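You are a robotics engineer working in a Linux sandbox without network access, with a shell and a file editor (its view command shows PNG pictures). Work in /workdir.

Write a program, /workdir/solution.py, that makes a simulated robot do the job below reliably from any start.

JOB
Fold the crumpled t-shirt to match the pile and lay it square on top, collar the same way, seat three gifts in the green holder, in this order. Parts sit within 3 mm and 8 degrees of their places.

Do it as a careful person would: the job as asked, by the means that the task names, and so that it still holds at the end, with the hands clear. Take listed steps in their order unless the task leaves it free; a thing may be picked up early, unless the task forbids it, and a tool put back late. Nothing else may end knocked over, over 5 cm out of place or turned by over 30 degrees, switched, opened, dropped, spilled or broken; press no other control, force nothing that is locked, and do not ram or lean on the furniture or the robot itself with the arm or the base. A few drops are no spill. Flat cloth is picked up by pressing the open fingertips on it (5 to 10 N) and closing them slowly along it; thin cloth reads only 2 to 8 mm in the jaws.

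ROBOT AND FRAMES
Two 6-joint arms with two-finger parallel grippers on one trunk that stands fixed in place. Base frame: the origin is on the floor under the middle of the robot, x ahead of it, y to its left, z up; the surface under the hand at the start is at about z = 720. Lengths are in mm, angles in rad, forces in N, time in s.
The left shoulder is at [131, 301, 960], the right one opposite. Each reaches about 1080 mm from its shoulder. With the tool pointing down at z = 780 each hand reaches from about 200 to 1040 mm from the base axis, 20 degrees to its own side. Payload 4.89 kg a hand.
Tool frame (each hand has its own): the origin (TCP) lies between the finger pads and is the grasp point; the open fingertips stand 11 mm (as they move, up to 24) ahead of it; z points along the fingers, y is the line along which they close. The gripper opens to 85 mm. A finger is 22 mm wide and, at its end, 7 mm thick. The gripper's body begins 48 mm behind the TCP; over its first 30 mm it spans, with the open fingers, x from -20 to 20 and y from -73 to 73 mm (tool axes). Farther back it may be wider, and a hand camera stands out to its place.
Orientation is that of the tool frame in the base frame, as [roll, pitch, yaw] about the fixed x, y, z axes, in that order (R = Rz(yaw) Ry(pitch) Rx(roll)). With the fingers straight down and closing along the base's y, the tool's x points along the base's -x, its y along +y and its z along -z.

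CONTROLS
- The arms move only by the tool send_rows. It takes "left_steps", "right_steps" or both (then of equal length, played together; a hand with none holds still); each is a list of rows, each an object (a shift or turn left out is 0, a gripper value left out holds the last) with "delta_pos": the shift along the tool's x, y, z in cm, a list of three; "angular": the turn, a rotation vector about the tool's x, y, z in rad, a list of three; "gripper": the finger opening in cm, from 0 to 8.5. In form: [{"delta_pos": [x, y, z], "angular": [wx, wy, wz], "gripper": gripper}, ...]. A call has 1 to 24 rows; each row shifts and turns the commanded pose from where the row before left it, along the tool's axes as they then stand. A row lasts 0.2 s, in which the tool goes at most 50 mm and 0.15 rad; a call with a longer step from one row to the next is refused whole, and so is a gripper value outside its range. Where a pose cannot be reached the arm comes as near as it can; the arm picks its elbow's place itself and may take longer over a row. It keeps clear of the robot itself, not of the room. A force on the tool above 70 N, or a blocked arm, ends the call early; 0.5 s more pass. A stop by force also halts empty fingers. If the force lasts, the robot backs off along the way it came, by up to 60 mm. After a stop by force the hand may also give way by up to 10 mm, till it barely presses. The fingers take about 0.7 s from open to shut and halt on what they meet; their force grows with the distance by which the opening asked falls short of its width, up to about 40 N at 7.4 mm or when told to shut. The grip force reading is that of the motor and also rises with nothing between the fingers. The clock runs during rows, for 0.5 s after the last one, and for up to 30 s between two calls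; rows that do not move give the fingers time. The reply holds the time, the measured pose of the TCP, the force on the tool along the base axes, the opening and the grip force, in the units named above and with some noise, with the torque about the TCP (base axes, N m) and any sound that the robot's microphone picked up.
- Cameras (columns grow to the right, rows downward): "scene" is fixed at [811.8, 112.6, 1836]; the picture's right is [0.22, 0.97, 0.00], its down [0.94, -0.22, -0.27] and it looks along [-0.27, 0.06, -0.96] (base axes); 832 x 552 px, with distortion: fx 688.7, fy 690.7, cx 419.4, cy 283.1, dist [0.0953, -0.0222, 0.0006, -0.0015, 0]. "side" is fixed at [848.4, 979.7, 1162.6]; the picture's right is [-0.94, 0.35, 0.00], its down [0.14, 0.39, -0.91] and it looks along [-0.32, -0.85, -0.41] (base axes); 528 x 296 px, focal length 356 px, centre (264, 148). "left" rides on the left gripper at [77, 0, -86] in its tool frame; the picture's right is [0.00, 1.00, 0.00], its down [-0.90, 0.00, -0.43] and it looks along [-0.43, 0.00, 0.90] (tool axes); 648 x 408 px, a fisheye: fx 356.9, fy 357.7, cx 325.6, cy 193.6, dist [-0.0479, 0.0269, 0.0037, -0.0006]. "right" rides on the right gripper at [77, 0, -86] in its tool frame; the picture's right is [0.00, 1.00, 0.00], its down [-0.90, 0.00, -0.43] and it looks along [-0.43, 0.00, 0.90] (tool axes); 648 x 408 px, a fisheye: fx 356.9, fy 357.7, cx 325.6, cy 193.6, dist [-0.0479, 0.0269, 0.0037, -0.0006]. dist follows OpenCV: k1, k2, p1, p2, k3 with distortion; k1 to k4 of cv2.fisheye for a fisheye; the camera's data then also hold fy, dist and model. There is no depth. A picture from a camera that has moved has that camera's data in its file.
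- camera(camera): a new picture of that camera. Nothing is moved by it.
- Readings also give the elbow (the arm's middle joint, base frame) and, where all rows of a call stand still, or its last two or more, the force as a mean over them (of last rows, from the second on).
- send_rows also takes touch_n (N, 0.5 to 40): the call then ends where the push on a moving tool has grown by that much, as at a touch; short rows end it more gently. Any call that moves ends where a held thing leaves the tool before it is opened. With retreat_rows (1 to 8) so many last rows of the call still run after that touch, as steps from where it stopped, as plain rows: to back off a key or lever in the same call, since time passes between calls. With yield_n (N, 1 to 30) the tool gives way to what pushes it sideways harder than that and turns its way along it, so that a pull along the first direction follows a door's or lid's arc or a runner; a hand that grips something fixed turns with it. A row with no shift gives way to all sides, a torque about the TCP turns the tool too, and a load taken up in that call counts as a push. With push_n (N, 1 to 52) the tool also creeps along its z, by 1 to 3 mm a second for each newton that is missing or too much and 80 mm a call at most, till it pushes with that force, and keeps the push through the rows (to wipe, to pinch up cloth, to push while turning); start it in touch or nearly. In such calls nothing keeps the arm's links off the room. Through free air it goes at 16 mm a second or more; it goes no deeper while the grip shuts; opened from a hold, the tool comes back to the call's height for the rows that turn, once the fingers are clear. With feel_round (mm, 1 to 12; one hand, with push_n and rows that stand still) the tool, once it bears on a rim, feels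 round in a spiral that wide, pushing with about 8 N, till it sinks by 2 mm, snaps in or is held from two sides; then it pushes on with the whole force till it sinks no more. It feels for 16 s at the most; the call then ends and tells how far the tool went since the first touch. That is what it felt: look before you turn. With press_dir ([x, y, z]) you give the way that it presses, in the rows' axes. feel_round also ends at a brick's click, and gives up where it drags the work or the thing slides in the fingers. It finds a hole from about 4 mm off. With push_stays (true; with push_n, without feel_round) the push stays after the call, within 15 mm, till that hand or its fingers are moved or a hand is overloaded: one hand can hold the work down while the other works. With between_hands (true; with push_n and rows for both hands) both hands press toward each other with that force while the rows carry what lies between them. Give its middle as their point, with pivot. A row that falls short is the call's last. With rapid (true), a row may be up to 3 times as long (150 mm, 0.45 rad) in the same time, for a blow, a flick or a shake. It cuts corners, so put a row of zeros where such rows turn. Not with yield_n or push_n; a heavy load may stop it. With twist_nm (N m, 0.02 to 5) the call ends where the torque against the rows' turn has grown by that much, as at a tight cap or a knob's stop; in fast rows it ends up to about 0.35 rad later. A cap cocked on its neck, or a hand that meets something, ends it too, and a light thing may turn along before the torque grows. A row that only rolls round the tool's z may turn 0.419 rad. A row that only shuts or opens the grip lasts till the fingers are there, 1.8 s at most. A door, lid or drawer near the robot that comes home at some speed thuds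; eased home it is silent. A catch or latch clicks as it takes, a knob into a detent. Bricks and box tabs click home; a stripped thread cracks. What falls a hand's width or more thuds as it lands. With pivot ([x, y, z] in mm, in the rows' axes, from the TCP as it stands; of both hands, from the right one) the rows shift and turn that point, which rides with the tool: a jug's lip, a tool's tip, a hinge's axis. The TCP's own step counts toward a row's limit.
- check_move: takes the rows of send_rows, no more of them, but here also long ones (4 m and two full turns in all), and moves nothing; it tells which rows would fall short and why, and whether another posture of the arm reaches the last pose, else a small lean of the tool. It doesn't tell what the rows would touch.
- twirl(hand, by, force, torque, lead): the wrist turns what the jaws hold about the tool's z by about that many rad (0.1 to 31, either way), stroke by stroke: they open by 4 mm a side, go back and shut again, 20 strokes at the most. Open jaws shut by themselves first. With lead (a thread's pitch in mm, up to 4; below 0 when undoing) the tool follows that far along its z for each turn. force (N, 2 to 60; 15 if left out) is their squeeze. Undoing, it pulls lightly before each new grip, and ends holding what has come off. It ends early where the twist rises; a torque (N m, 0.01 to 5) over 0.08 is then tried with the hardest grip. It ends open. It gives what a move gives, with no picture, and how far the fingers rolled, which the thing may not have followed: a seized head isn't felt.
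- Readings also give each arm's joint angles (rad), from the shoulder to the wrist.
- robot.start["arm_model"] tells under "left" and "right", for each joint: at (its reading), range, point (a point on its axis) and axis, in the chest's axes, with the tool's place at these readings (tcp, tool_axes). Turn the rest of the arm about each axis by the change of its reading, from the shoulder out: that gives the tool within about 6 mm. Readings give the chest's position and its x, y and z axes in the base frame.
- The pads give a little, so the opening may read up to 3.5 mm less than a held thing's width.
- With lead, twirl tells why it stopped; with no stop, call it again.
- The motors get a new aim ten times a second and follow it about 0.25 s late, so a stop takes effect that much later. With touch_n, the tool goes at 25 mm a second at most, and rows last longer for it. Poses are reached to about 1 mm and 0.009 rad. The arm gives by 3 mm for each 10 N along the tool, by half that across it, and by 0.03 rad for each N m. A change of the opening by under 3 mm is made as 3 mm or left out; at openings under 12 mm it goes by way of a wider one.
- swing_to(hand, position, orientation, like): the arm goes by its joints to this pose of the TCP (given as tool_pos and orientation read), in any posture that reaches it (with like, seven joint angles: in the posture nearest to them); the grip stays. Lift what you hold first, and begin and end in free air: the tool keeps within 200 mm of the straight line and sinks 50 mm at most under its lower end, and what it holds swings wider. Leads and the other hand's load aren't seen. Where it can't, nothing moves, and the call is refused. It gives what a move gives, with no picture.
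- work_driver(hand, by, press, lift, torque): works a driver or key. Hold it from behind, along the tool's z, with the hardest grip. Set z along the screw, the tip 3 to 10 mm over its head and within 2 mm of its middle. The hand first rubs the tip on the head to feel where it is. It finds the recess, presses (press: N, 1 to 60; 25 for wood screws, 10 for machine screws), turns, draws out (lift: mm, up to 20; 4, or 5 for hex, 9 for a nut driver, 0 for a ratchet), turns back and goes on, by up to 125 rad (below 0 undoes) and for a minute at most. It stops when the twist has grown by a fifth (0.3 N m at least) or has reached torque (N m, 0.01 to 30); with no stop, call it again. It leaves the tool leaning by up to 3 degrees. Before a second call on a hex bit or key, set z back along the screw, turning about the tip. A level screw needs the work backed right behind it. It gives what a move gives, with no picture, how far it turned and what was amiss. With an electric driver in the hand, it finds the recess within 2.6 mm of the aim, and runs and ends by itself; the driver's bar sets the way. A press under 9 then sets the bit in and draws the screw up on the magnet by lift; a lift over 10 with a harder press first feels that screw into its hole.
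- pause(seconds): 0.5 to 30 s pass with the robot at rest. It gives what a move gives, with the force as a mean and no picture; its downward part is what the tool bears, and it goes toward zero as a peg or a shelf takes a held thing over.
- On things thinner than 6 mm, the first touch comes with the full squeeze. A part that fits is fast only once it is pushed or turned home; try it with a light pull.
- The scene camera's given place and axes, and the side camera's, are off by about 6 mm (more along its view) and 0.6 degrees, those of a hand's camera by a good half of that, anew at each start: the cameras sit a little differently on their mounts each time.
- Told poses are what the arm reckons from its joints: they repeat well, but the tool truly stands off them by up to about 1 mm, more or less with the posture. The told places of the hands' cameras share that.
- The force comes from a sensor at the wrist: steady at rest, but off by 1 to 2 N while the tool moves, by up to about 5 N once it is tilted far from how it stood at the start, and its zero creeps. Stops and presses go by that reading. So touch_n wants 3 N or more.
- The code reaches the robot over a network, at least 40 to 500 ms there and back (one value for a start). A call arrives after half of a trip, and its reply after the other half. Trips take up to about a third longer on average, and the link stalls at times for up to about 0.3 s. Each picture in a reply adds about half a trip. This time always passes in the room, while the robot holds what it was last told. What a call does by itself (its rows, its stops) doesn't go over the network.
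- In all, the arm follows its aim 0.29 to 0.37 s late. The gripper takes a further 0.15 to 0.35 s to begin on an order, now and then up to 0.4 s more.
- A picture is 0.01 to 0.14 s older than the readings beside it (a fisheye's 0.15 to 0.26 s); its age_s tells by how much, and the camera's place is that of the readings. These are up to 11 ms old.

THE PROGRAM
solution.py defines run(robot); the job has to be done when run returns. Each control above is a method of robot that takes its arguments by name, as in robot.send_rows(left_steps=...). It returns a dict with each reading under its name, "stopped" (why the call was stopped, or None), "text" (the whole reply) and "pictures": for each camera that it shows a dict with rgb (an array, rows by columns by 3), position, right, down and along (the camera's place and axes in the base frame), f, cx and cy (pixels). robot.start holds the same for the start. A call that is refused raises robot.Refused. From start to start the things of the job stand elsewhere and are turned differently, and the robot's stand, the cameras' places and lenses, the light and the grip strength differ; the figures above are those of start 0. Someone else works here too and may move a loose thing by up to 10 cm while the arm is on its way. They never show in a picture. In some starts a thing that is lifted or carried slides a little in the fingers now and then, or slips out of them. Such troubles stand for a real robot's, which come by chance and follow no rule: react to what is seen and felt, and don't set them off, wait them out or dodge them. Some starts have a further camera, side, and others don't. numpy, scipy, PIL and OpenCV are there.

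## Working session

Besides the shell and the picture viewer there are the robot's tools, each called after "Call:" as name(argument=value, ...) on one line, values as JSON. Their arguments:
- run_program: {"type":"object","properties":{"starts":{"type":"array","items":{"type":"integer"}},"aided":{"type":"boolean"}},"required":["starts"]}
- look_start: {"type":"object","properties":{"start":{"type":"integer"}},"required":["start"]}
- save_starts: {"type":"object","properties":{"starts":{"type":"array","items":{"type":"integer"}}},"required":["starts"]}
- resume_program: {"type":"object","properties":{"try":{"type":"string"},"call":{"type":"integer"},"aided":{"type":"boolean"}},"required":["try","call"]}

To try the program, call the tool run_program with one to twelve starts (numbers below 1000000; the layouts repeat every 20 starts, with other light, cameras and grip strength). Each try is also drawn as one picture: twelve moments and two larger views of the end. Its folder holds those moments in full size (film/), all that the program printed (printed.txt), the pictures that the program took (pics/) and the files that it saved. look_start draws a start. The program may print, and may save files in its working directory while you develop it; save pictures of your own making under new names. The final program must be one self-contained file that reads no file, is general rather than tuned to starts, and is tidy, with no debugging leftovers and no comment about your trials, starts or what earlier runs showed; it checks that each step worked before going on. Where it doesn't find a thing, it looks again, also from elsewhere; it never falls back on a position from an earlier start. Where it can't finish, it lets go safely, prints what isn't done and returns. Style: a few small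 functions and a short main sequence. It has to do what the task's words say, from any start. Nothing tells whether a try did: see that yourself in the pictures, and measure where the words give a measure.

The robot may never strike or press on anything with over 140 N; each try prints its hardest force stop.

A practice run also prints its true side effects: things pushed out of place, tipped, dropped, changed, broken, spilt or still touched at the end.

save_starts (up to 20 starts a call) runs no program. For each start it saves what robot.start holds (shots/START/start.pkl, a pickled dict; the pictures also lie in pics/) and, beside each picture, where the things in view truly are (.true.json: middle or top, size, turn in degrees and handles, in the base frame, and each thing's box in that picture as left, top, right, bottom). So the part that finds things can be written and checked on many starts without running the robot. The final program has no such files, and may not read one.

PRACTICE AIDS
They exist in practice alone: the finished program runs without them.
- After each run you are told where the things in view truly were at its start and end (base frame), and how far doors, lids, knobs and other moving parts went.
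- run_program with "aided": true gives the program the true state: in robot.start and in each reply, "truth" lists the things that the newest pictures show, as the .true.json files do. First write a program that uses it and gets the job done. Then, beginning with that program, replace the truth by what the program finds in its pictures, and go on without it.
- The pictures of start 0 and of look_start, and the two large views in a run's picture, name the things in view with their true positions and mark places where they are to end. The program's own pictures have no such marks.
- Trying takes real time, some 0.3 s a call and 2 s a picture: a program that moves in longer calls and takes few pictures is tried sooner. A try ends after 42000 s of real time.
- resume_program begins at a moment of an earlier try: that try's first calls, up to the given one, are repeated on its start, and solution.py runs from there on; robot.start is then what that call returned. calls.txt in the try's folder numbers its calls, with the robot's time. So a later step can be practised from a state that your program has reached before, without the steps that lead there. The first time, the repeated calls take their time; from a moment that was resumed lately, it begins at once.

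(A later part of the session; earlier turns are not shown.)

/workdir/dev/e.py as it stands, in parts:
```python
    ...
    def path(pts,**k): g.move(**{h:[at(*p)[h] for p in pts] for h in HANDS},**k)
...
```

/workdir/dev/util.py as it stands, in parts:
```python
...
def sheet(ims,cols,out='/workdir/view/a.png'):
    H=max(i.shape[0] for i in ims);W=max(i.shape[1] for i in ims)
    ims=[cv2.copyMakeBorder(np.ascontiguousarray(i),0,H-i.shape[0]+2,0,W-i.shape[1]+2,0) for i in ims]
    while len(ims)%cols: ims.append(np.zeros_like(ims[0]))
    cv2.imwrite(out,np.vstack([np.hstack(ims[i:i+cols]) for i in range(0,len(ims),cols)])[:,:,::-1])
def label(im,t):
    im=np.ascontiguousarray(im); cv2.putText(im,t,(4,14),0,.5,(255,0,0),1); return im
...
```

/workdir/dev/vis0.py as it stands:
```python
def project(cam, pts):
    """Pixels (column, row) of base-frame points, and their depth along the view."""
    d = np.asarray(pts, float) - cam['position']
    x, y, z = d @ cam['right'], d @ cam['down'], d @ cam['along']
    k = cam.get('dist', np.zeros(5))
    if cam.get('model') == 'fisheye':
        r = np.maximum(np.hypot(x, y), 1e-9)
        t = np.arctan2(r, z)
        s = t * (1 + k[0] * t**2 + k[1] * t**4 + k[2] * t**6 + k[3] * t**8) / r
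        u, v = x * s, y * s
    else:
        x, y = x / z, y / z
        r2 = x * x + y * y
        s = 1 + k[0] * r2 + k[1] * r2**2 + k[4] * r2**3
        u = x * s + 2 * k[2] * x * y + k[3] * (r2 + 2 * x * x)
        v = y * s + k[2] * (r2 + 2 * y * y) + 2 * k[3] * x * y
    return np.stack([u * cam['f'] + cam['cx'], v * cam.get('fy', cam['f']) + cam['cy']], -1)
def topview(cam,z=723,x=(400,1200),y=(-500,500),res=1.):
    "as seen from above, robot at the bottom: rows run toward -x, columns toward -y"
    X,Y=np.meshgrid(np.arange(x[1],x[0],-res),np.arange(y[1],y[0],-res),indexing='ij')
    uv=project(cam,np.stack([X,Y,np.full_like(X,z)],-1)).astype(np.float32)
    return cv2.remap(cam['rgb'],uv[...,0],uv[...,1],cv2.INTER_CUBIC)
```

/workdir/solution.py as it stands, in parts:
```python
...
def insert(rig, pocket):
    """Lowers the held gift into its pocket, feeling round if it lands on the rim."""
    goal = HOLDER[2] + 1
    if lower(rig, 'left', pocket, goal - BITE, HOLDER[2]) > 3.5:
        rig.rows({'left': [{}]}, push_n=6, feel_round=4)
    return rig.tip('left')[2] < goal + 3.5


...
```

```bash
cd /workdir; cat dev/prim1.py; echo -------; cat dev/e.py
```

```text
TABLE=720.
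SIDE={'left':1,'right':-1}
UP=V(0,0,1)
def P3(p,z): return V(p[0],p[1],z)
def ang(v): return np.degrees(np.arctan2(v[1],v[0]))
def dirv(a): return V(np.cos(np.radians(a)),np.sin(np.radians(a)),0)
def wrap(a): return (a+180)%360-180
def base(h): return V(60,420*SIDE[h],960)
def aim(h,tip,yaw,level=False,roll=0.,tilt=0.):
    """TCP pose that puts the shut fingertips at tip, leaning just enough to reach"""
    head=unit((tip-base(h))*[1,1,0])
    if level: head=dirv(yaw)*np.sign(dirv(yaw)@head)
    for lean in np.arange(0,33 if level else 92,2.):
        R=Rot.from_rotvec(np.radians(lean)*np.cross(head,UP)).as_matrix()@down(yaw,tilt,roll)
        if np.linalg.norm(tip-266*R[:,2]-base(h))<885: break
    return (tip+UP*11*abs(R[2,0])-24*R[:,2],R)
def tip_of(g,h): return g.pos(h)+24*g.rot(h)[:,2]-UP*11*abs(g.rot(h)[2,0])
def jaw_yaw(h,p,inward,prefer=None):
    a=ang(inward)+90
    want=ang(p-base(h)) if prefer is None else prefer
    return want+(a-want+90)%180-90
def pinch(g,spots,op=32,bite=26,z=3,force=7):
    """spots: hand -> (point on the edge, inward direction, yaw)"""
    way={}
    for h,(p,n,yaw) in spots.items():
        c=P3(p+n*(bite-op/2),TABLE+z+3)
        way[h]=[aim(h,c+UP*70,yaw,True),aim(h,c+UP*25,yaw,True)]
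    g.move(grip=op,speed=400,**way)
    g.move(**{h:aim(h,P3(p+n*(bite-op/2),TABLE+z),yaw,True) for h,(p,n,yaw) in spots.items()},speed=80)
    steps={}
    for h,(p,n,yaw) in spots.items():
        d=(g.rot(h).T@n*op/2/3/10).tolist()
        steps[h+'_steps']=[{'delta_pos':d,'gripper':op/10*k} for k in (.6,0,0)]
    g.call('send_rows',**steps,push_n=force)
PARK={'left':(V(450,520,1000),down(-20)),'right':(V(450,-520,1000),down(20))}
def shirt_mask(im):
    f=cv2.GaussianBlur(im.astype(np.float32),(0,0),1); r,gg,b=f[...,0],f[...,1],f[...,2]
    return ((np.minimum(r,gg)-b)/(r+gg+20)>.13)&(r<1.7*gg)&(r>.85*gg)
def survey(g,x0,yc,name,z=724,h=None):
    h=h or ('left' if yc>0 else 'right'); o='right' if h=='left' else 'left'; s=SIDE[h]
    g.move(**{h:(V(x0+210,yc+s*60,1120),down(-90*s,-15)),o:PARK[o]},grip=85,speed=500)
    cam=g.look(h,name)
    x=(x0-60,x0+500);y=(yc-330,yc+330)
    m=shirt_mask(topview(cam,z,x,y,1.)).astype(np.uint8)
    if g.pile is not None:
        q=np.array([[y[1]-p[1],x[1]-p[0]] for p in g.pile],np.int32); cv2.fillPoly(m,[q],0)
    m=cv2.morphologyEx(m,cv2.MORPH_OPEN,np.ones((5,5),np.uint8))
    c=max(cv2.findContours(m,cv2.RETR_EXTERNAL,cv2.CHAIN_APPROX_NONE)[0],key=cv2.contourArea)[:,0]
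    return np.stack([x[1]-c[:,1],y[1]-c[:,0],0*c[:,0]],1).astype(float)
def release(g,hands,op=36,rise=70,away={}):
    g.grip(hands,op)
    g.move(**{h:[g.pos(h)+away.get(h,0)+UP*4,g.pos(h)+away.get(h,0)+UP*rise] for h in hands},speed=250)
def arc(h,a,b,height,yaw,n=6,**k):
    out=[]
    for t in np.arange(1,n+1)/n:
        u=(1-np.cos(np.pi*t))/2
        out.append(aim(h,a+(b-a)*u+UP*height*np.sin(np.pi*t),yaw,**k))
    return out
-------
def run(robot):
    g=Rig(robot); v=layout(robot); log('layout',v,time.ctime()); g.pile=None
    LAY,FOLD,TR={1:(0,'A',1),16:(1,'A',2),5:(0,'B',2),10:(1,'B',1),3:(0,'C',1),2:(1,'C',2),0:(0,'A',2),12:(1,'B',2),11:(0,'B',1),4:(1,'A',1),9:(0,'C',2),17:(1,'C',1)}[v]
    log(LAY,FOLD,TR)
    c=np.array(g.shirt['centre']); c[2]=0; x0=c[0]-202; yc=c[1]
    g.move(left=PARK['left'],right=(V(x0+230,yc-330,1050),down(0,-20)),speed=500)
    g.look('right','pile')
    top=max((t for t in g.truth.values() if t['name'].startswith('folded')),key=lambda t:t['centre'][2])
    pc=P3(top['centre'],0); pu=dirv(top['yaw']+90); pv=np.cross(UP,pu)
    g.pile=[pc+pu*a*130+pv*b*(125 if b>0 else 200) for a,b in ((1,1),(1,-1),(-1,-1),(-1,1))]
    yc=yc+10
    p=c+[-52,116,0]; yaw=-29; op=26
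    g.move(left=[(p+[0,0,800],down(yaw)),p+[0,0,750]],right=[(V(x0,yc-420,1020),down(70,75))]*2,grip={'left':op,'right':60},speed=400)
    g.grip(['left'],0,push_n=7)
    H=V(min(x0+130,600),max(yc,20),1440)
    g.move(left=(H,down(-40,40)),right=(V(H[0]+90,H[1]-330,980),down(105,75)))
    g.look('right')
    t=g.corner(2); d=unit((t-H)*[1,1,0])
    yaw=np.clip(ang(-d),50,110); R=down(yaw,90)
    g.move(right=(t+[0,0,16]-R[:,2]*90,R),speed=300)
    g.look('right')
    g.move(right=g.corner(2)+[0,0,12]-R[:,2]*8)
    g.grip(['right'],0)
    span=400
    g.move(left=[(V(H[0]+60,H[1]+100,1330),down(-50,30)),aim('left',V(x0+340,yc+span/2,1120),-90)],
           right=[(V(H[0]+70,H[1]-130,1090),down(90,45)),aim('right',V(x0+340,yc-span/2,1120),90)])
    W=[(x0+370,1080,200),(x0+60,800,200),(x0+25,770,190),(x0+25,745,150)]
    g.move(**{h:[aim(h,V(x,yc+SIDE[h]*w,z),-90*SIDE[h]) for x,z,w in W] for h in HANDS},speed=200)
    release(g,HANDS)
    survey(g,x0,yc,'s1')
    # hem
    c0,c1=g.corner(0),g.corner(1); across=unit(P3(c0-c1,0)); along=np.cross(across,UP)
    spots={h:(P3(q,0)-along*14,-across*SIDE[h],ang(along)) for h,q in (('left',c0),('right',c1))}
    pinch(g,spots)
    w=134; L=416
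    at=lambda x,z:{h:aim(h,V(x,yc+SIDE[h]*w,z),0) for h in HANDS}
    def path(pts,**k): g.move(**{h:[at(*p)[h] for p in pts] for h in HANDS},**k)
    xe=x0-20+L
    if LAY==0:
        path([(x0+250,900),(x0+60,1120),(x0-20,1170)])
        g.look('side','h0'); g.look('scene','h1')
        path([(x0-20,1135),(xe-60,790),(xe,728)],speed=200)
    else:
        path([(x0+250,900),(x0+20,1120),(x0-70,1170)])
        g.look('side','h0'); g.look('scene','h1')
        path([(x0-70,1000),(x0+100,860),(xe-60,770),(xe,728)],speed=200)
    FL=88
    def fold(hs,ends,heights,yaws,inward):
        g.move(**{h:arc(h,tip_of(g,h),ends[h],heights[h],yaws[h]) for h in hs},speed=150)
        release(g,hs,away={h:inward*18 for h in hs})
    def mirror(p,s,z): return P3(p+across*(2*s*FL-2*(p-mid)@across),z)
    mid=V(xe+14,yc,0); across=V(0,1,0); along=V(1,0,0)
    if FOLD=='A':
        for h in HANDS:
            s=SIDE[h]; fold([h],{h:mirror(tip_of(g,h),s,730)},{h:36},{h:0},-across*s)
            g.move(**{h:PARK[h]},speed=500)
    else:
        release(g,HANDS)
    survey(g,x0,yc,'s2')
    if FOLD!='A':
        c0,c1=g.corner(0),g.corner(1); across=unit(P3(c0-c1,0)); along=np.cross(across,UP); mid=P3((c0+c1)/2,0)
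    def sleeve_spot(h,s):
        q=P3(g.corner(3 if s>0 else 2),0); n=-across*s
        return (q+along*6,n,jaw_yaw(h,q,n))
    def hem_spot(h,s):
        q=P3(g.corner(0 if s>0 else 1),0); n=-across*s
        return (q-along*20,n,jaw_yaw(h,q,n))
    for h in HANDS:
        s=SIDE[h]; o='right' if h=='left' else 'left'
        if FOLD=='C':
            sp={h:hem_spot(h,s),o:sleeve_spot(o,s)}; pinch(g,sp)
            fold([h,o],{k:mirror(tip_of(g,k),s,732) for k in sp},{h:36,o:80},{k:sp[k][2] for k in sp},-across*s)
            g.move(**PARK,speed=500)
        else:
            sp={h:sleeve_spot(h,s)}; pinch(g,sp)
            fold([h],{h:mirror(tip_of(g,h),s,734)},{h:80},{h:sp[h][2]},-across*s)
            if FOLD=='B':
                g.look(h,'k'+h)
                sp={h:hem_spot(h,s)}; pinch(g,sp)
                fold([h],{h:mirror(tip_of(g,h),s,730)},{h:36},{h:sp[h][2]},-across*s)
            g.move(**{h:PARK[h]},speed=500)
        out=survey(g,x0,yc,'s3'+h)
    def frame(out):
        (cx,cy),(a,b),th=cv2.minAreaRect(out[:,:2].astype(np.float32)); u=dirv((th+45)%90-45)
        return u,np.cross(UP,u)
    def edges(out,u,vv,lo,hi):
        a=out@u; e=a.max(); sel=(a>e-hi)&(a<e-lo); b=out[sel]@vv; return b.min(),b.max()
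    u,vv=frame(out); b0,b1=edges(out,u,vv,15,45); a=out@u
    b=out@vv; e=np.median(a[(a>a.max()-25)&(b>b0+20)&(b<b1-20)]); log('strip',a.min(),e,b0,b1,ang(u))
    sp={h:(u*(e-15)+vv*q,-vv*SIDE[h],ang(u)) for h,q in (('left',b1),('right',b0))}
    pinch(g,sp,op=36,bite=28,z=5)
    g.move(**{h:arc(h,tip_of(g,h),P3(tip_of(g,h)+u*(a.min()+28+15-tip_of(g,h)@u),742),140,ang(u),n=8) for h in HANDS},speed=180)
    release(g,HANDS,op=40,away={h:-u*25 for h in HANDS})
    out=survey(g,x0,yc,'s4',z=730)
    u,vv=frame(out); b0,b1=edges(out,u,vv,15,45); a=out@u
    b=out@vv; e=np.median(a[(a>a.max()-25)&(b>b0+20)&(b<b1-20)]); log('packet',a.min(),e,b0,b1,ang(u))
    if TR==1:
        sp={h:(u*(e-15)+vv*q,-vv*SIDE[h],ang(u)) for h,q in (('left',b1),('right',b0))}; back=12
        pinch(g,sp,op=42,bite=32,z=10)
    else:
        sp={h:(u*e+vv*(q-SIDE[h]*18),-u,ang(u)-90*SIDE[h]) for h,q in (('left',b1),('right',b0))}; back=22
        pinch(g,sp,op=46,bite=38,z=10)
    half=np.linalg.norm(tip_of(g,'left')-tip_of(g,'right'))/2; m=P3(tip_of(g,'left')+tip_of(g,'right'),0)/2
    def both(pts,**k): g.move(**{h:[aim(h,P3(p+np.cross(UP,d)*half*SIDE[h],z),sp[h][2]-ang(u)+ang(d)) for p,z,d in pts] for h in HANDS},**k)
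    Lp=e-a.min()-back; far=pc+pu*114; near=pc-pu*(114-back)
    both([(m-u*50,820,u),(m-u*150,930,u),(m-u*150,1020,u),(far-pu*10,1020,pu)])
    g.look('side','t0'); g.look('scene','t1'); g.look('right','t2')
    both([(far-pu*10,770+Lp,pu),(near+pu*25,815,pu),(near,785,pu)],speed=120)
    release(g,HANDS,op=50,away={h:-pu*25 for h in HANDS})
    g.move(left=PARK['left'],right=(pc+[0,0,1000],down(0,-20)),grip=85,speed=500)
    g.look('right','z0'); g.look('side','z1'); log(g.truth); log(time.ctime())
```

```bash
cd /workdir; cat dev/ld.py dev/util.py dev/lay.py dev/fake.py dev/arms.py dev/stage.py; cat /tmp/t.py; cat src/x_survey.py; ls runs/006_start1 runs/006_start1/film
```

```text
import sys; sys.path.insert(0,'/workdir/dev')
from util import *
import util
def mods(*names,G=None):
    for n in names: exec(compile(open(f'/workdir/src/{n}.py').read(),f'/workdir/src/{n}.py','exec'),G)
def cam_of(d,cal=True):
    h=d['cam']; s=d['state']
    c=develop(d['pic'],vec(*s[h+'_tool_pos']),Rotation.from_euler('xyz',s[h+'_orientation']).as_matrix())
    return corrected(c,d['error']) if cal and 'error' in d else c
import json,glob,numpy as np,cv2,pickle,os,sys
exec(open('/workdir/dev/vis0.py').read())
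def load(f):
    f=f[:-4] if f.endswith('.png') else f
    c=json.load(open(f+'.json')); c={k:(np.array(v) if isinstance(v,list) else v) for k,v in c.items()}
    c['rgb']=cv2.imread(f+'.png')[:,:,::-1].copy(); return c
def grid(im,x,y,res,step=50):
    im=np.ascontiguousarray(im)
    for X in range(int(np.ceil(x[0]/step))*step,int(x[1]),step):
        for Y in range(int(np.ceil(y[0]/step))*step,int(y[1]),step):
            cv2.drawMarker(im,(int((y[1]-Y)/res),int((x[1]-X)/res)),(255,0,0),cv2.MARKER_CROSS,5)
        if X%100==0: cv2.putText(im,str(X),(0,int((x[1]-X)/res)+4),0,.4,(255,255,255))
    for Y in range(int(np.ceil(y[0]/100))*100,int(y[1]),100): cv2.putText(im,str(Y),(int((y[1]-Y)/res)-12,im.shape[0]-4),0,.4,(255,255,255))
    return im
def sheet(ims,cols,out='/workdir/view/a.png'):
    H=max(i.shape[0] for i in ims);W=max(i.shape[1] for i in ims)
    ims=[cv2.copyMakeBorder(np.ascontiguousarray(i),0,H-i.shape[0]+2,0,W-i.shape[1]+2,0) for i in ims]
    while len(ims)%cols: ims.append(np.zeros_like(ims[0]))
    cv2.imwrite(out,np.vstack([np.hstack(ims[i:i+cols]) for i in range(0,len(ims),cols)])[:,:,::-1])
def label(im,t):
    im=np.ascontiguousarray(im); cv2.putText(im,t,(4,14),0,.5,(255,0,0),1); return im
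def pk(run,name): return pickle.load(open(f'/workdir/runs/{run}/p_{name}.pkl','rb'))
def pn(run,n): return pickle.load(open(f'/workdir/runs/{run}/p_{n:03d}.pkl','rb'))
def pics(run,who=None):
    out=[]
    for f in sorted(glob.glob(f'/workdir/runs/{run}/p_[0-9]*.pkl')):
        d=pickle.load(open(f,'rb')); d['n']=int(f[-7:-4])
        if who is None or who in d['who']: out.append(d)
    return out
import json,glob,numpy as np,re,pickle
def things(i):
    T=[]
    for f in sorted(glob.glob(f'/workdir/shots/{i}/pics/*.true.json')):
        for t in json.load(open(f))['things']:
            if not any(u['name']==t['name'] and u['centre']==t['centre'] for u in T): T.append(t)
    return T
if __name__=='__main__':
  for i in range(20):
    T=things(i); g=lambda n:next((t for t in sorted(T,key=lambda t:-t['centre'][2]) if t['name']==n),None)
    c=g('yellow t-shirt')['centre']; x0=c[0]-202; yc=c[1]
    def ext(t,l):
        a=np.radians(t['yaw']); return [round(t['centre'][0]-x0),round(t['centre'][1]-yc-abs(np.sin(a))*l/2-abs(np.cos(a))*13)]
    p=g('folded yellow t-shirt'); r=g('sticker roll')
    print(i,x0,yc,'brush',ext(g('toothbrush case'),150),'paste',ext(g('toothpaste'),100),'roll',r and [round(r['centre'][0]-x0),round(r['centre'][1]-yc)],'pile',p and [round(p['centre'][0]-x0),round(p['centre'][1]-yc),p['yaw']+90],p and p['centre'][:2])
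PILES={1:(694,-423,5),7:(854,-357,10),8:(826,-340,20),10:(790,-200,5),17:(757,-454,-3),19:(843,-361,11)}
def layout(i):
    T=things(i); g=lambda n:next((t for t in sorted(T,key=lambda t:-t['centre'][2]) if t['name']==n),None)
    c=g('yellow t-shirt')['centre']; p=g('folded yellow t-shirt')
    return c[0]-202,c[1],PILES.get(i) or (*p['centre'][:2],p['yaw']+90),g
"""kinematic stand-in robot: checks rows, reach and the gap between the arms"""
import sys,pickle,copy,inspect,numpy as np
sys.path.insert(0,'/workdir/dev')
from kin import ik,M
import arms
from scipy.spatial.transform import Rotation as Rot
class Fake:
    class Refused(Exception): pass
    def __init__(s,i):
        s.start=pickle.load(open(f'/workdir/shots/{i}/start.pkl','rb')); s.st=copy.deepcopy(s.start); s.i=i
        s.q={h:np.array(s.st[h+'_joint angles']) for h in('left','right')}; s.n=0; s.floor=2
    def rep(s):
        s.n+=1; r=dict(s.st); r['text']=''; r['stopped']=None; return r
    def send_rows(s,rapid=False,**k):
        H=[h for h in('left','right') if k.get(h+'_steps')]; n=len(k[H[0]+'_steps']); assert n<=24
        P={h:[np.array(s.st[h+'_tool_pos']),Rot.from_euler('xyz',s.st[h+'_orientation']).as_matrix()] for h in H}; worst=(0,); close=(99,)
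        for j in range(n):
            for h in H:
                r=k[h+'_steps'][j]; p,R=P[h]; d=np.array(r.get('delta_pos',[0,0,0]))*10;w=np.array(r.get('angular',[0,0,0]))
                assert np.linalg.norm(d)<=50*(3 if rapid else 1) and np.linalg.norm(w)<=.15*(3 if rapid else 1),(d,w)
                P[h]=[p+R@d,R@Rot.from_rotvec(w).as_matrix()]
                s.q[h],e=ik(h,*P[h],s.q[h],25)
                if e>worst[0]: worst=(round(e),h,j,np.round(P[h][0]),np.round(s.q[h],2))
                if 'gripper' in r: s.st[h+'_width']=max(r['gripper']*10,s.floor)
            g=arms.gap(s.q,{h:s.st[h+'_width'] for h in s.q})
            if g<close[0]: close=(round(g),j,n)
        for h in H: s.st[h+'_tool_pos']=P[h][0].tolist();s.st[h+'_orientation']=Rot.from_matrix(P[h][1]).as_euler('xyz').tolist()
        who='/'.join(f.function for f in inspect.stack()[::-1] if 'src' in f.filename and f.function not in('rows','move','go','travel','watch','<lambda>'))
        if worst[0]>2: print(' ',s.i,who,'short',*worst)
        if close[0]<15: print(' ',s.i,who,'gap',*close)
        s.st['clock']+=n*.2+.7
        return s.rep()
    def pause(s,**k): return s.rep()
"""kinematic check of pose sequences: reach, joint limits, clearance between the arms"""
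import numpy as np, kin
from scipy.spatial.transform import Rotation as Rot
def spheres(h,q,w):
    t,R,P,A=kin.fk(h,q); S=[]
    def seg(a,b,r,n=6): S.extend((*(a+(b-a)*k),r) for k in np.linspace(0,1,n))
    side=A[3]*np.sign(A[3]@(P[5]-P[4]))
    seg(P[1],P[3],60,8); e=P[3]+side*((P[4]-P[3])@side); seg(P[3],e,62,3); seg(e,P[4],48,9); seg(P[4],P[5],48,4); seg(P[5],P[6],45,4)
    z=R[:,2]; seg(t-z*290,t-z*150,42,5); seg(t-z*150,t-z*70,42,4)
    for s in (1,-1): seg(t-z*55+R[:,1]*s*(36+w*.25),t-z*20+R[:,1]*s*(w/2+14),17,3); seg(t-z*20+R[:,1]*s*(w/2+4),t+z*15+R[:,1]*s*(w/2+2),11,3)
    seg(t+R@[77,0,-86],t+R@[70,0,-120],28,2)
    return np.array(S)
def gap(q,w):
    a,b=(spheres(h,q[h],w[h]) for h in ('left','right'))
    return (np.linalg.norm(a[:,None,:3]-b[None,:,:3],axis=2)-a[:,None,3]-b[None,:,3]).min()
import sys; sys.path.insert(0,'/workdir/dev')
from util import *
run=sys.argv[1]; names=sys.argv[2].split(','); starts=[int(a) for a in sys.argv[3].split(',')]; res=float(sys.argv[4]) if len(sys.argv)>4 else 1.6
cols=int(sys.argv[5]) if len(sys.argv)>5 else 4
ims=[]
for s in starts:
    T=json.load(open(sorted(glob.glob(f'/workdir/shots/{s%20}/pics/*scene.true.json'))[0]))['things']
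    c=[t for t in T if t['name']=='yellow t-shirt'][0]['centre']; x0=c[0]-202; yc=c[1]+10
    for n in names:
        try: cam,sh,_=pk(f'{run}_start{s}',n)
        except Exception: continue
        x=(x0-60,x0+500);y=(yc-300,yc+300)
        im=np.ascontiguousarray(topview(cam,724,x,y,res))
        if sh:
            for i,p in enumerate(sh['own_corners']+[sh['neck']]): cv2.putText(im,'0123n'[i],(int((y[1]-p[1])/res)-4,int((x[1]-p[0])/res)+4),0,.4,(255,0,0),1)
        ims.append(label(im,f'{s} {n}'))
sheet(ims,cols)
exec(open('/workdir/dev/ld.py').read()); mods('a_core','b_rig','c_see','d_scene','e_gifts',G=globals())
import fake,lay
Rig.look=lambda s,h:None; mounting_error=lambda *a:np.zeros(6); Plan=lambda *a:None
for i in range(20):
    x0,yc,p,g=lay.layout(i); r=Rig(fake.Fake(i)); b=Bench.__new__(Bench); b.rig=r; b.front=x0-30; b.pile=Box(p[:2],p[2],229,189); b.holder=Box((x0+265,yc+366),270,190,120)
    overview(r); b.calibrate('left',b.holder.point(0,-60,742)); b.calibrate('right',at(b.pile.centre,770)); from_above(r,'right',b.pile,762,420)
    overview(r); [from_above(r,'left',b.holder,742,290,t) for t in (-90,80,0)]
    for n,h in zip(GIFTS,('left','left','right')):
        t=g(n); B=Box(t['centre'],t['yaw'] if h=='left' else 0,0,0); b.park(OTHER[h]); from_above(r,h,B,750,240); r.travel({h:jaw_pose(h,B,737)})
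        if h=='left': r.travel({h:jaw_pose(h,b.holder,743)})
        overview(r)

def run(robot):
    g=Rig(robot); T=robot.truth
    g.move({h:[(vec(500,330*SIDE[h],1200),down())] for h in HANDS},speed=600)
    g.look('left'); g.look('right')
    def over(h,p,z,yaw):
        g.move({h:[aim(h,at(p,z),yaw,True)]},speed=600); g.look(h)
    pc=vec(*T['folded yellow t-shirt']['centre'])
    g.move({'right':[(at(pc-X*90,1020),down())]},speed=600); g.look('right')
    t=T['sticker roll']; over('right',t['centre'],860,0); over('right',t['centre'],860,90)
    g.move({'right':[(vec(450,-520,1000),down())]},speed=600)
    for n in ('toothbrush case','toothpaste'):
        t=T[n]; y=nearest_turn(t['yaw'],-45); over('left',t['centre'],860,y); over('left',t['centre'],860,y+(90 if y<-45 else -90))
    t=T['gift holder']
    for y in (0,-90,90): over('left',t['centre'],880,y)
    _pickle.dump(T,open('truth.pkl','wb'))
runs/006_start1:
calls.txt
film
film.png
log.txt
p_pile.pkl
p_s1.pkl
pics
printed.txt
solution.py

runs/006_start1/film:
00_0s.png
01_0s.png
02_5s.png
03_5s.png
04_11s.png
05_11s.png
06_17s.png
07_17s.png
08_22s.png
09_22s.png
10_24s.png
11_24s.png
```

```bash
cd /workdir; ls runs/006_start*/p_*.pkl | awk -F/ '{a[$2]=a[$2]" "$3} END{for(k in a) print k,a[k]}' | sed 's/p_//g; s/.pkl//g'; python dev/stage.py 006 s1,s2,s3left,s3right,s4 5,10,3,2 2.0 5
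```

```text
006_start9  h0 h1 pile s1 s2 s3left s3right s4 t0 t1 t2 z0 z1
006_start16  h0 h1 pile s1 s2 s3left s3right s4 t0 t1 t2 z0 z1
006_start17  h0 h1 pile s1 s2 s3left s3right s4 t0 t1 t2 z0 z1
006_start0  h0 h1 pile s1 s2 s3left s3right s4 t0 t1 t2 z0 z1
006_start1  pile s1
006_start2  h0 h1 pile s1 s2 s3left s3right s4 t0 t1 t2 z0 z1
006_start3  h0 h1 pile s1 s2 s3left s3right s4 t0 t1 t2 z0 z1
006_start10  h0 h1 kleft kright pile s1 s2 s3left s3right s4 t0 t1 t2 z0 z1
006_start4  h0 h1 pile s1 s2 s3left s3right s4 t0 t1 t2 z0 z1
006_start11  h0 h1 kleft kright pile s1 s2 s3left s3right s4 t0 t1 t2 z0 z1
006_start5  h0 h1 kleft kright pile s1 s2 s3left s3right s4 t0 t1 t2 z0 z1
006_start12  h0 h1 kleft kright pile s1 s2 s3left s3right s4 t0 t1 t2 z0 z1
```

View /workdir/view/a.png

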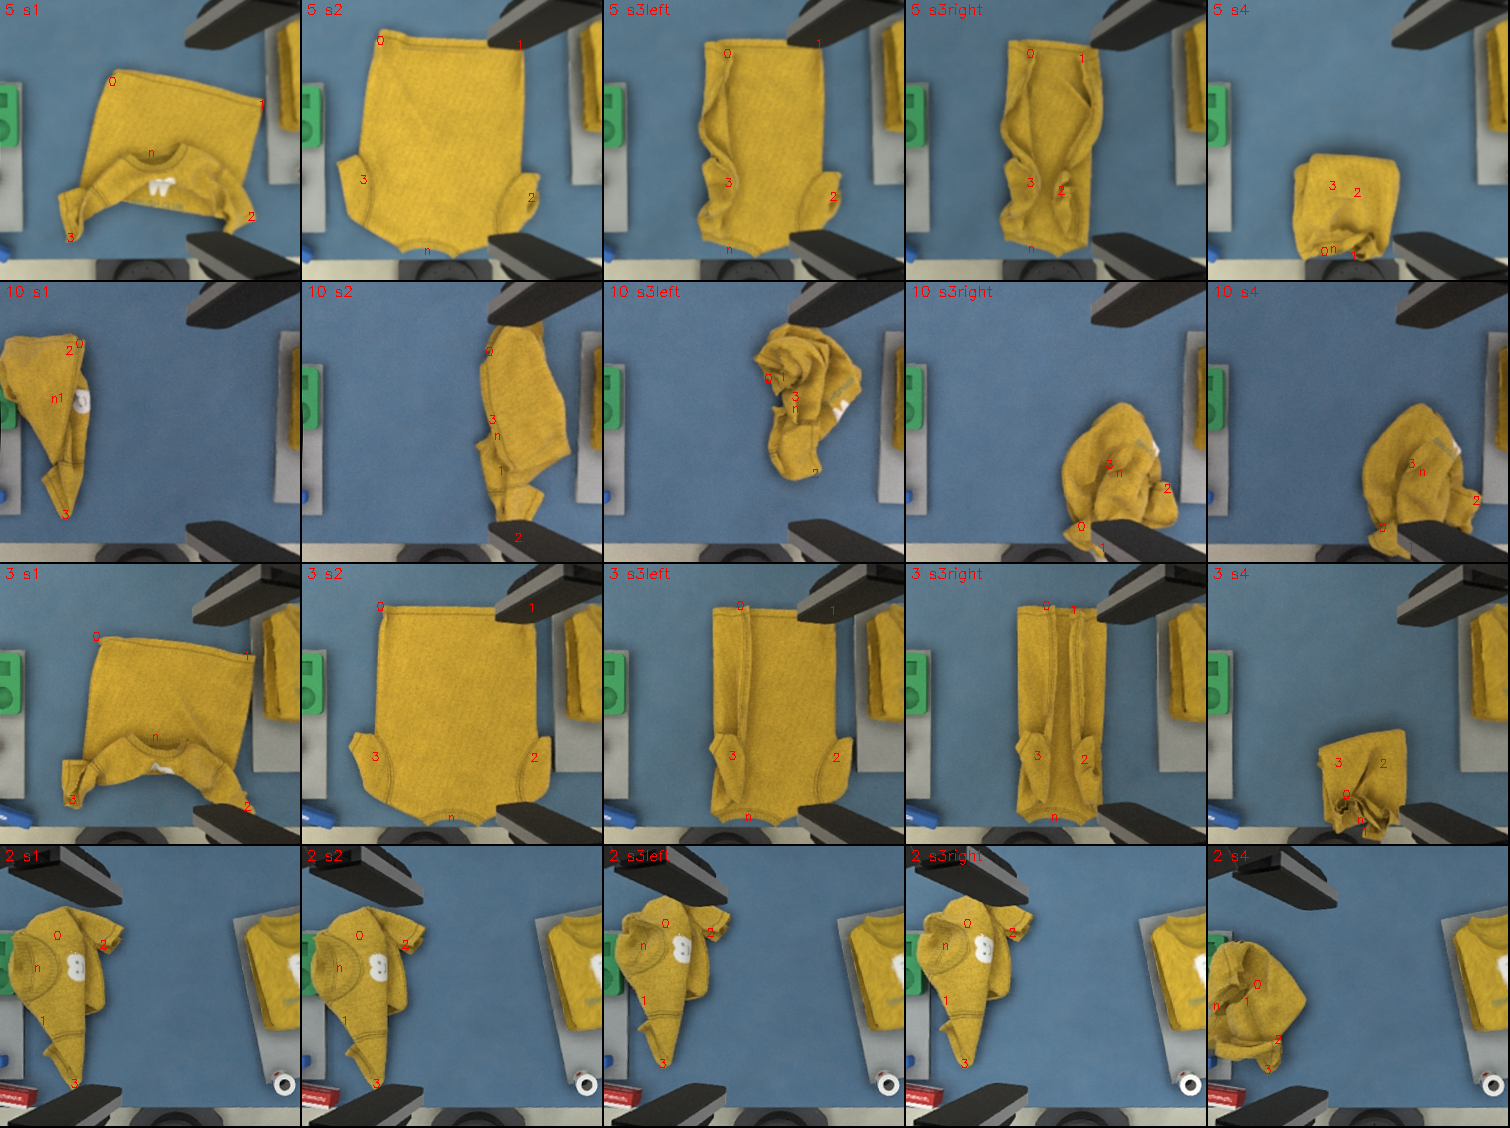

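View /workdir/start0/pics/000_scene.png

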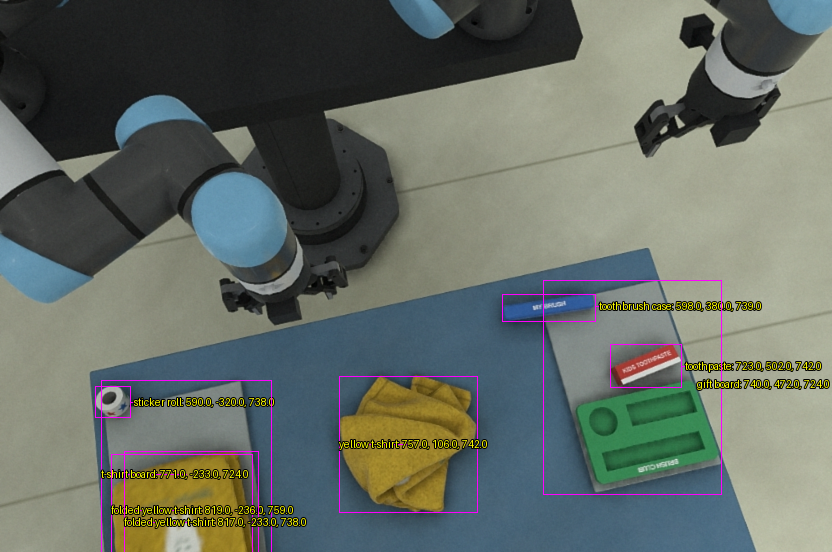

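```bash
cd /workdir; ls runs/00[345]_start*/p_*.pkl | awk -F/ '{a[$2]=a[$2]" "$3} END{for(k in a) print k,a[k]}' | sed 's/p_//g; s/.pkl//g' | sort; sed -n '/^def run/,$p' runs/005_start1/solution.py
```

```text
005_start1  a0 a1 b0 b1 c0 d0 d1 e0 e1 e2 f0 f1 f2 g0 g1 g2
005_start10  a0 a1 b0 b1 c0 d0 d1 e0 e1 e2 f0 f1 f2 g0 g1 g2
005_start15  a0 a1 b0 b1 c0 d0 d1 e0 e1 e2 f0 f1 f2 g0 g1 g2
005_start17  a0 a1 b0 b1 c0 d0 d1 e0 e1 e2 f0 f1 f2 g0 g1 g2
005_start3  a0 a1 b0 b1 c0 d0 d1 e0 e1 e2 f0 f1 f2 g0 g1 g2
005_start5  a0 a1 b0 b1 c0 d0 d1 e0 e1 e2 f0 f1 f2 g0 g1 g2
def run(robot):
    g=Rig(robot); v=layout(robot); log('layout',v,time.ctime())
    span={1:455,3:430,5:400,10:370,15:445,17:415}[v]
    c=np.array(g.shirt['centre']); c[2]=0; x0=c[0]-202; yc=c[1]
    p=c+[-52,116,0]; yaw=-29; op=26
    g.move(left=[(p+[0,0,800],down(yaw)),p+[0,0,750]],right=[(V(x0,yc-420,1020),down(70,75))]*2,grip={'left':op,'right':85},speed=400)
    g.grip(['left'],0,push_n=7)
    H=V(x0+130,yc,1440)
    g.move(left=(H,down(-30,40)))
    g.look('right','a0');g.look('right','a1')
    g.move(right=(V(x0+220,yc-330,980),down(105,75)),speed=400)
    g.look('right','b0');g.look('right','b1')
    t=g.corner(2); d=unit((t-H)*[1,1,0]); log('tip dir',d)
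    yaw=np.clip(np.degrees(np.arctan2(-d[1],-d[0])),50,115); R=down(yaw,90)
    g.move(right=(t+[0,0,16]-R[:,2]*90,R),grip=60,speed=300)
    g.look('right','c0')
    t=g.corner(2)
    g.move(right=t+[0,0,16]-R[:,2]*8)
    g.look('right','d0')
    g.grip(['right'],0)
    g.look('right','d1')
    xs=x0+300
    g.move(left=[(V(x0+200,yc+120,1330),down(-50,20)),(V(xs,yc+span/2,1160),down(-90,0,20))],
           right=[(V(x0+200,yc-150,1090),down(90,45)),(V(xs,yc-span/2,1160),down(90,0,-20))])
    g.call('pause',seconds=.5)
    g.look('right','e0');g.look('side','e1');g.look('scene','e2')
    W=[(x0+430,1110),(x0+400,1040),(x0+100,790),(x0+85,765)]
    g.move(left=[(V(x,yc+span/2,z),down(-90,0,r)) for (x,z),r in zip(W,(30,30,0,0))],right=[(V(x,yc-span/2,z),down(90,0,-r)) for (x,z),r in zip(W,(30,30,0,0))],speed=200)
    g.look('scene','f0');g.look('right','f1');g.look('left','f2')
    g.grip(HANDS,40)
    g.move(left=(V(x0+200,yc+150,1150),down(-90,-5)),right=(V(x0+100,yc-350,1000),down(45,0)),grip=85,speed=400)
    g.look('left','g0');g.look('scene','g1');g.look('right','g2')
```

```bash
cd /workdir; sed -n '/^def run/,$p' runs/004_start1/solution.py; cat > /tmp/v.py <<'E'
import sys; sys.path.insert(0,'/workdir/dev')
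from util import *
ims=[]
for s in (0,1,2,3,4,5,10,14,15,16,17,18):
    fs=sorted(glob.glob(f'/workdir/runs/004_start{s}/film/*.png'))
    im=cv2.imread(fs[-1])[:,:,::-1]
    ims.append(label(cv2.resize(im,(400,int(400*im.shape[0]/im.shape[1]))),str(s)))
sheet(ims,4)
E
python /tmp/v.py; ls runs/004_start1 runs/004_start1/pics; ls runs/003_start1
```

```text
def run(robot):
    g=Rig(robot); v=layout(robot); print('layout',v,time.ctime())
    c=np.array(g.shirt['centre']); c[2]=0; x0=c[0]-202; yc=c[1]
    if v%2==0: p=c+[-88,43,0]; yaw=-29; op=36
    else: p=c+[-52,116,0]; yaw=-29; op=26
    g.move(left=([p[0],p[1],790],down(yaw)),right=([x0,yc-480,1050],down(80,75)),grip={'left':op,'right':85},step=48,turn=.14)
    g.move(left=([p[0],p[1],750],down(yaw)),step=20)
    g.call('send_rows',left_steps=[{'gripper':0}],push_n=7)
    p=g.pos('left')
    g.move(left=([x0+150,yc,1440],down(-30,40)),step=48)
    g.call('pause',seconds=1)
    g.look('right'); g.look('side')
    L=1440-min(q[2] for q in g.shirt['own_corners']); print('L',L)
    d=[np.array(a) for a in ([0,1,0],[1,0,0],[-1,0,0])][v%3]
    s=np.array([x0+[200,80,330][v%3],yc-[100,0,0][v%3],722+L+15])
    g.move(left=(s,down(-30,40)),right=([x0+100,yc-250,1050],down(60,-5)),step=48,turn=.14)
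    g.move(left=s+d*300+[0,0,-290],step=30)
    g.look('right'); g.look('scene'); g.look('side'); print(time.ctime())
runs/004_start1:
calls.txt
film
film.png
pics
printed.txt
solution.py

runs/004_start1/pics:
000_left.json
000_left.png
000_right.json
000_right.png
000_scene.json
000_scene.png
000_side.json
000_side.png
008_right.json
008_right.png
009_side.json
009_side.png
013_right.json
013_right.png
014_scene.json
014_scene.png
015_side.json
015_side.png
calls.txt
film
film.png
pics
printed.txt
solution.py
```

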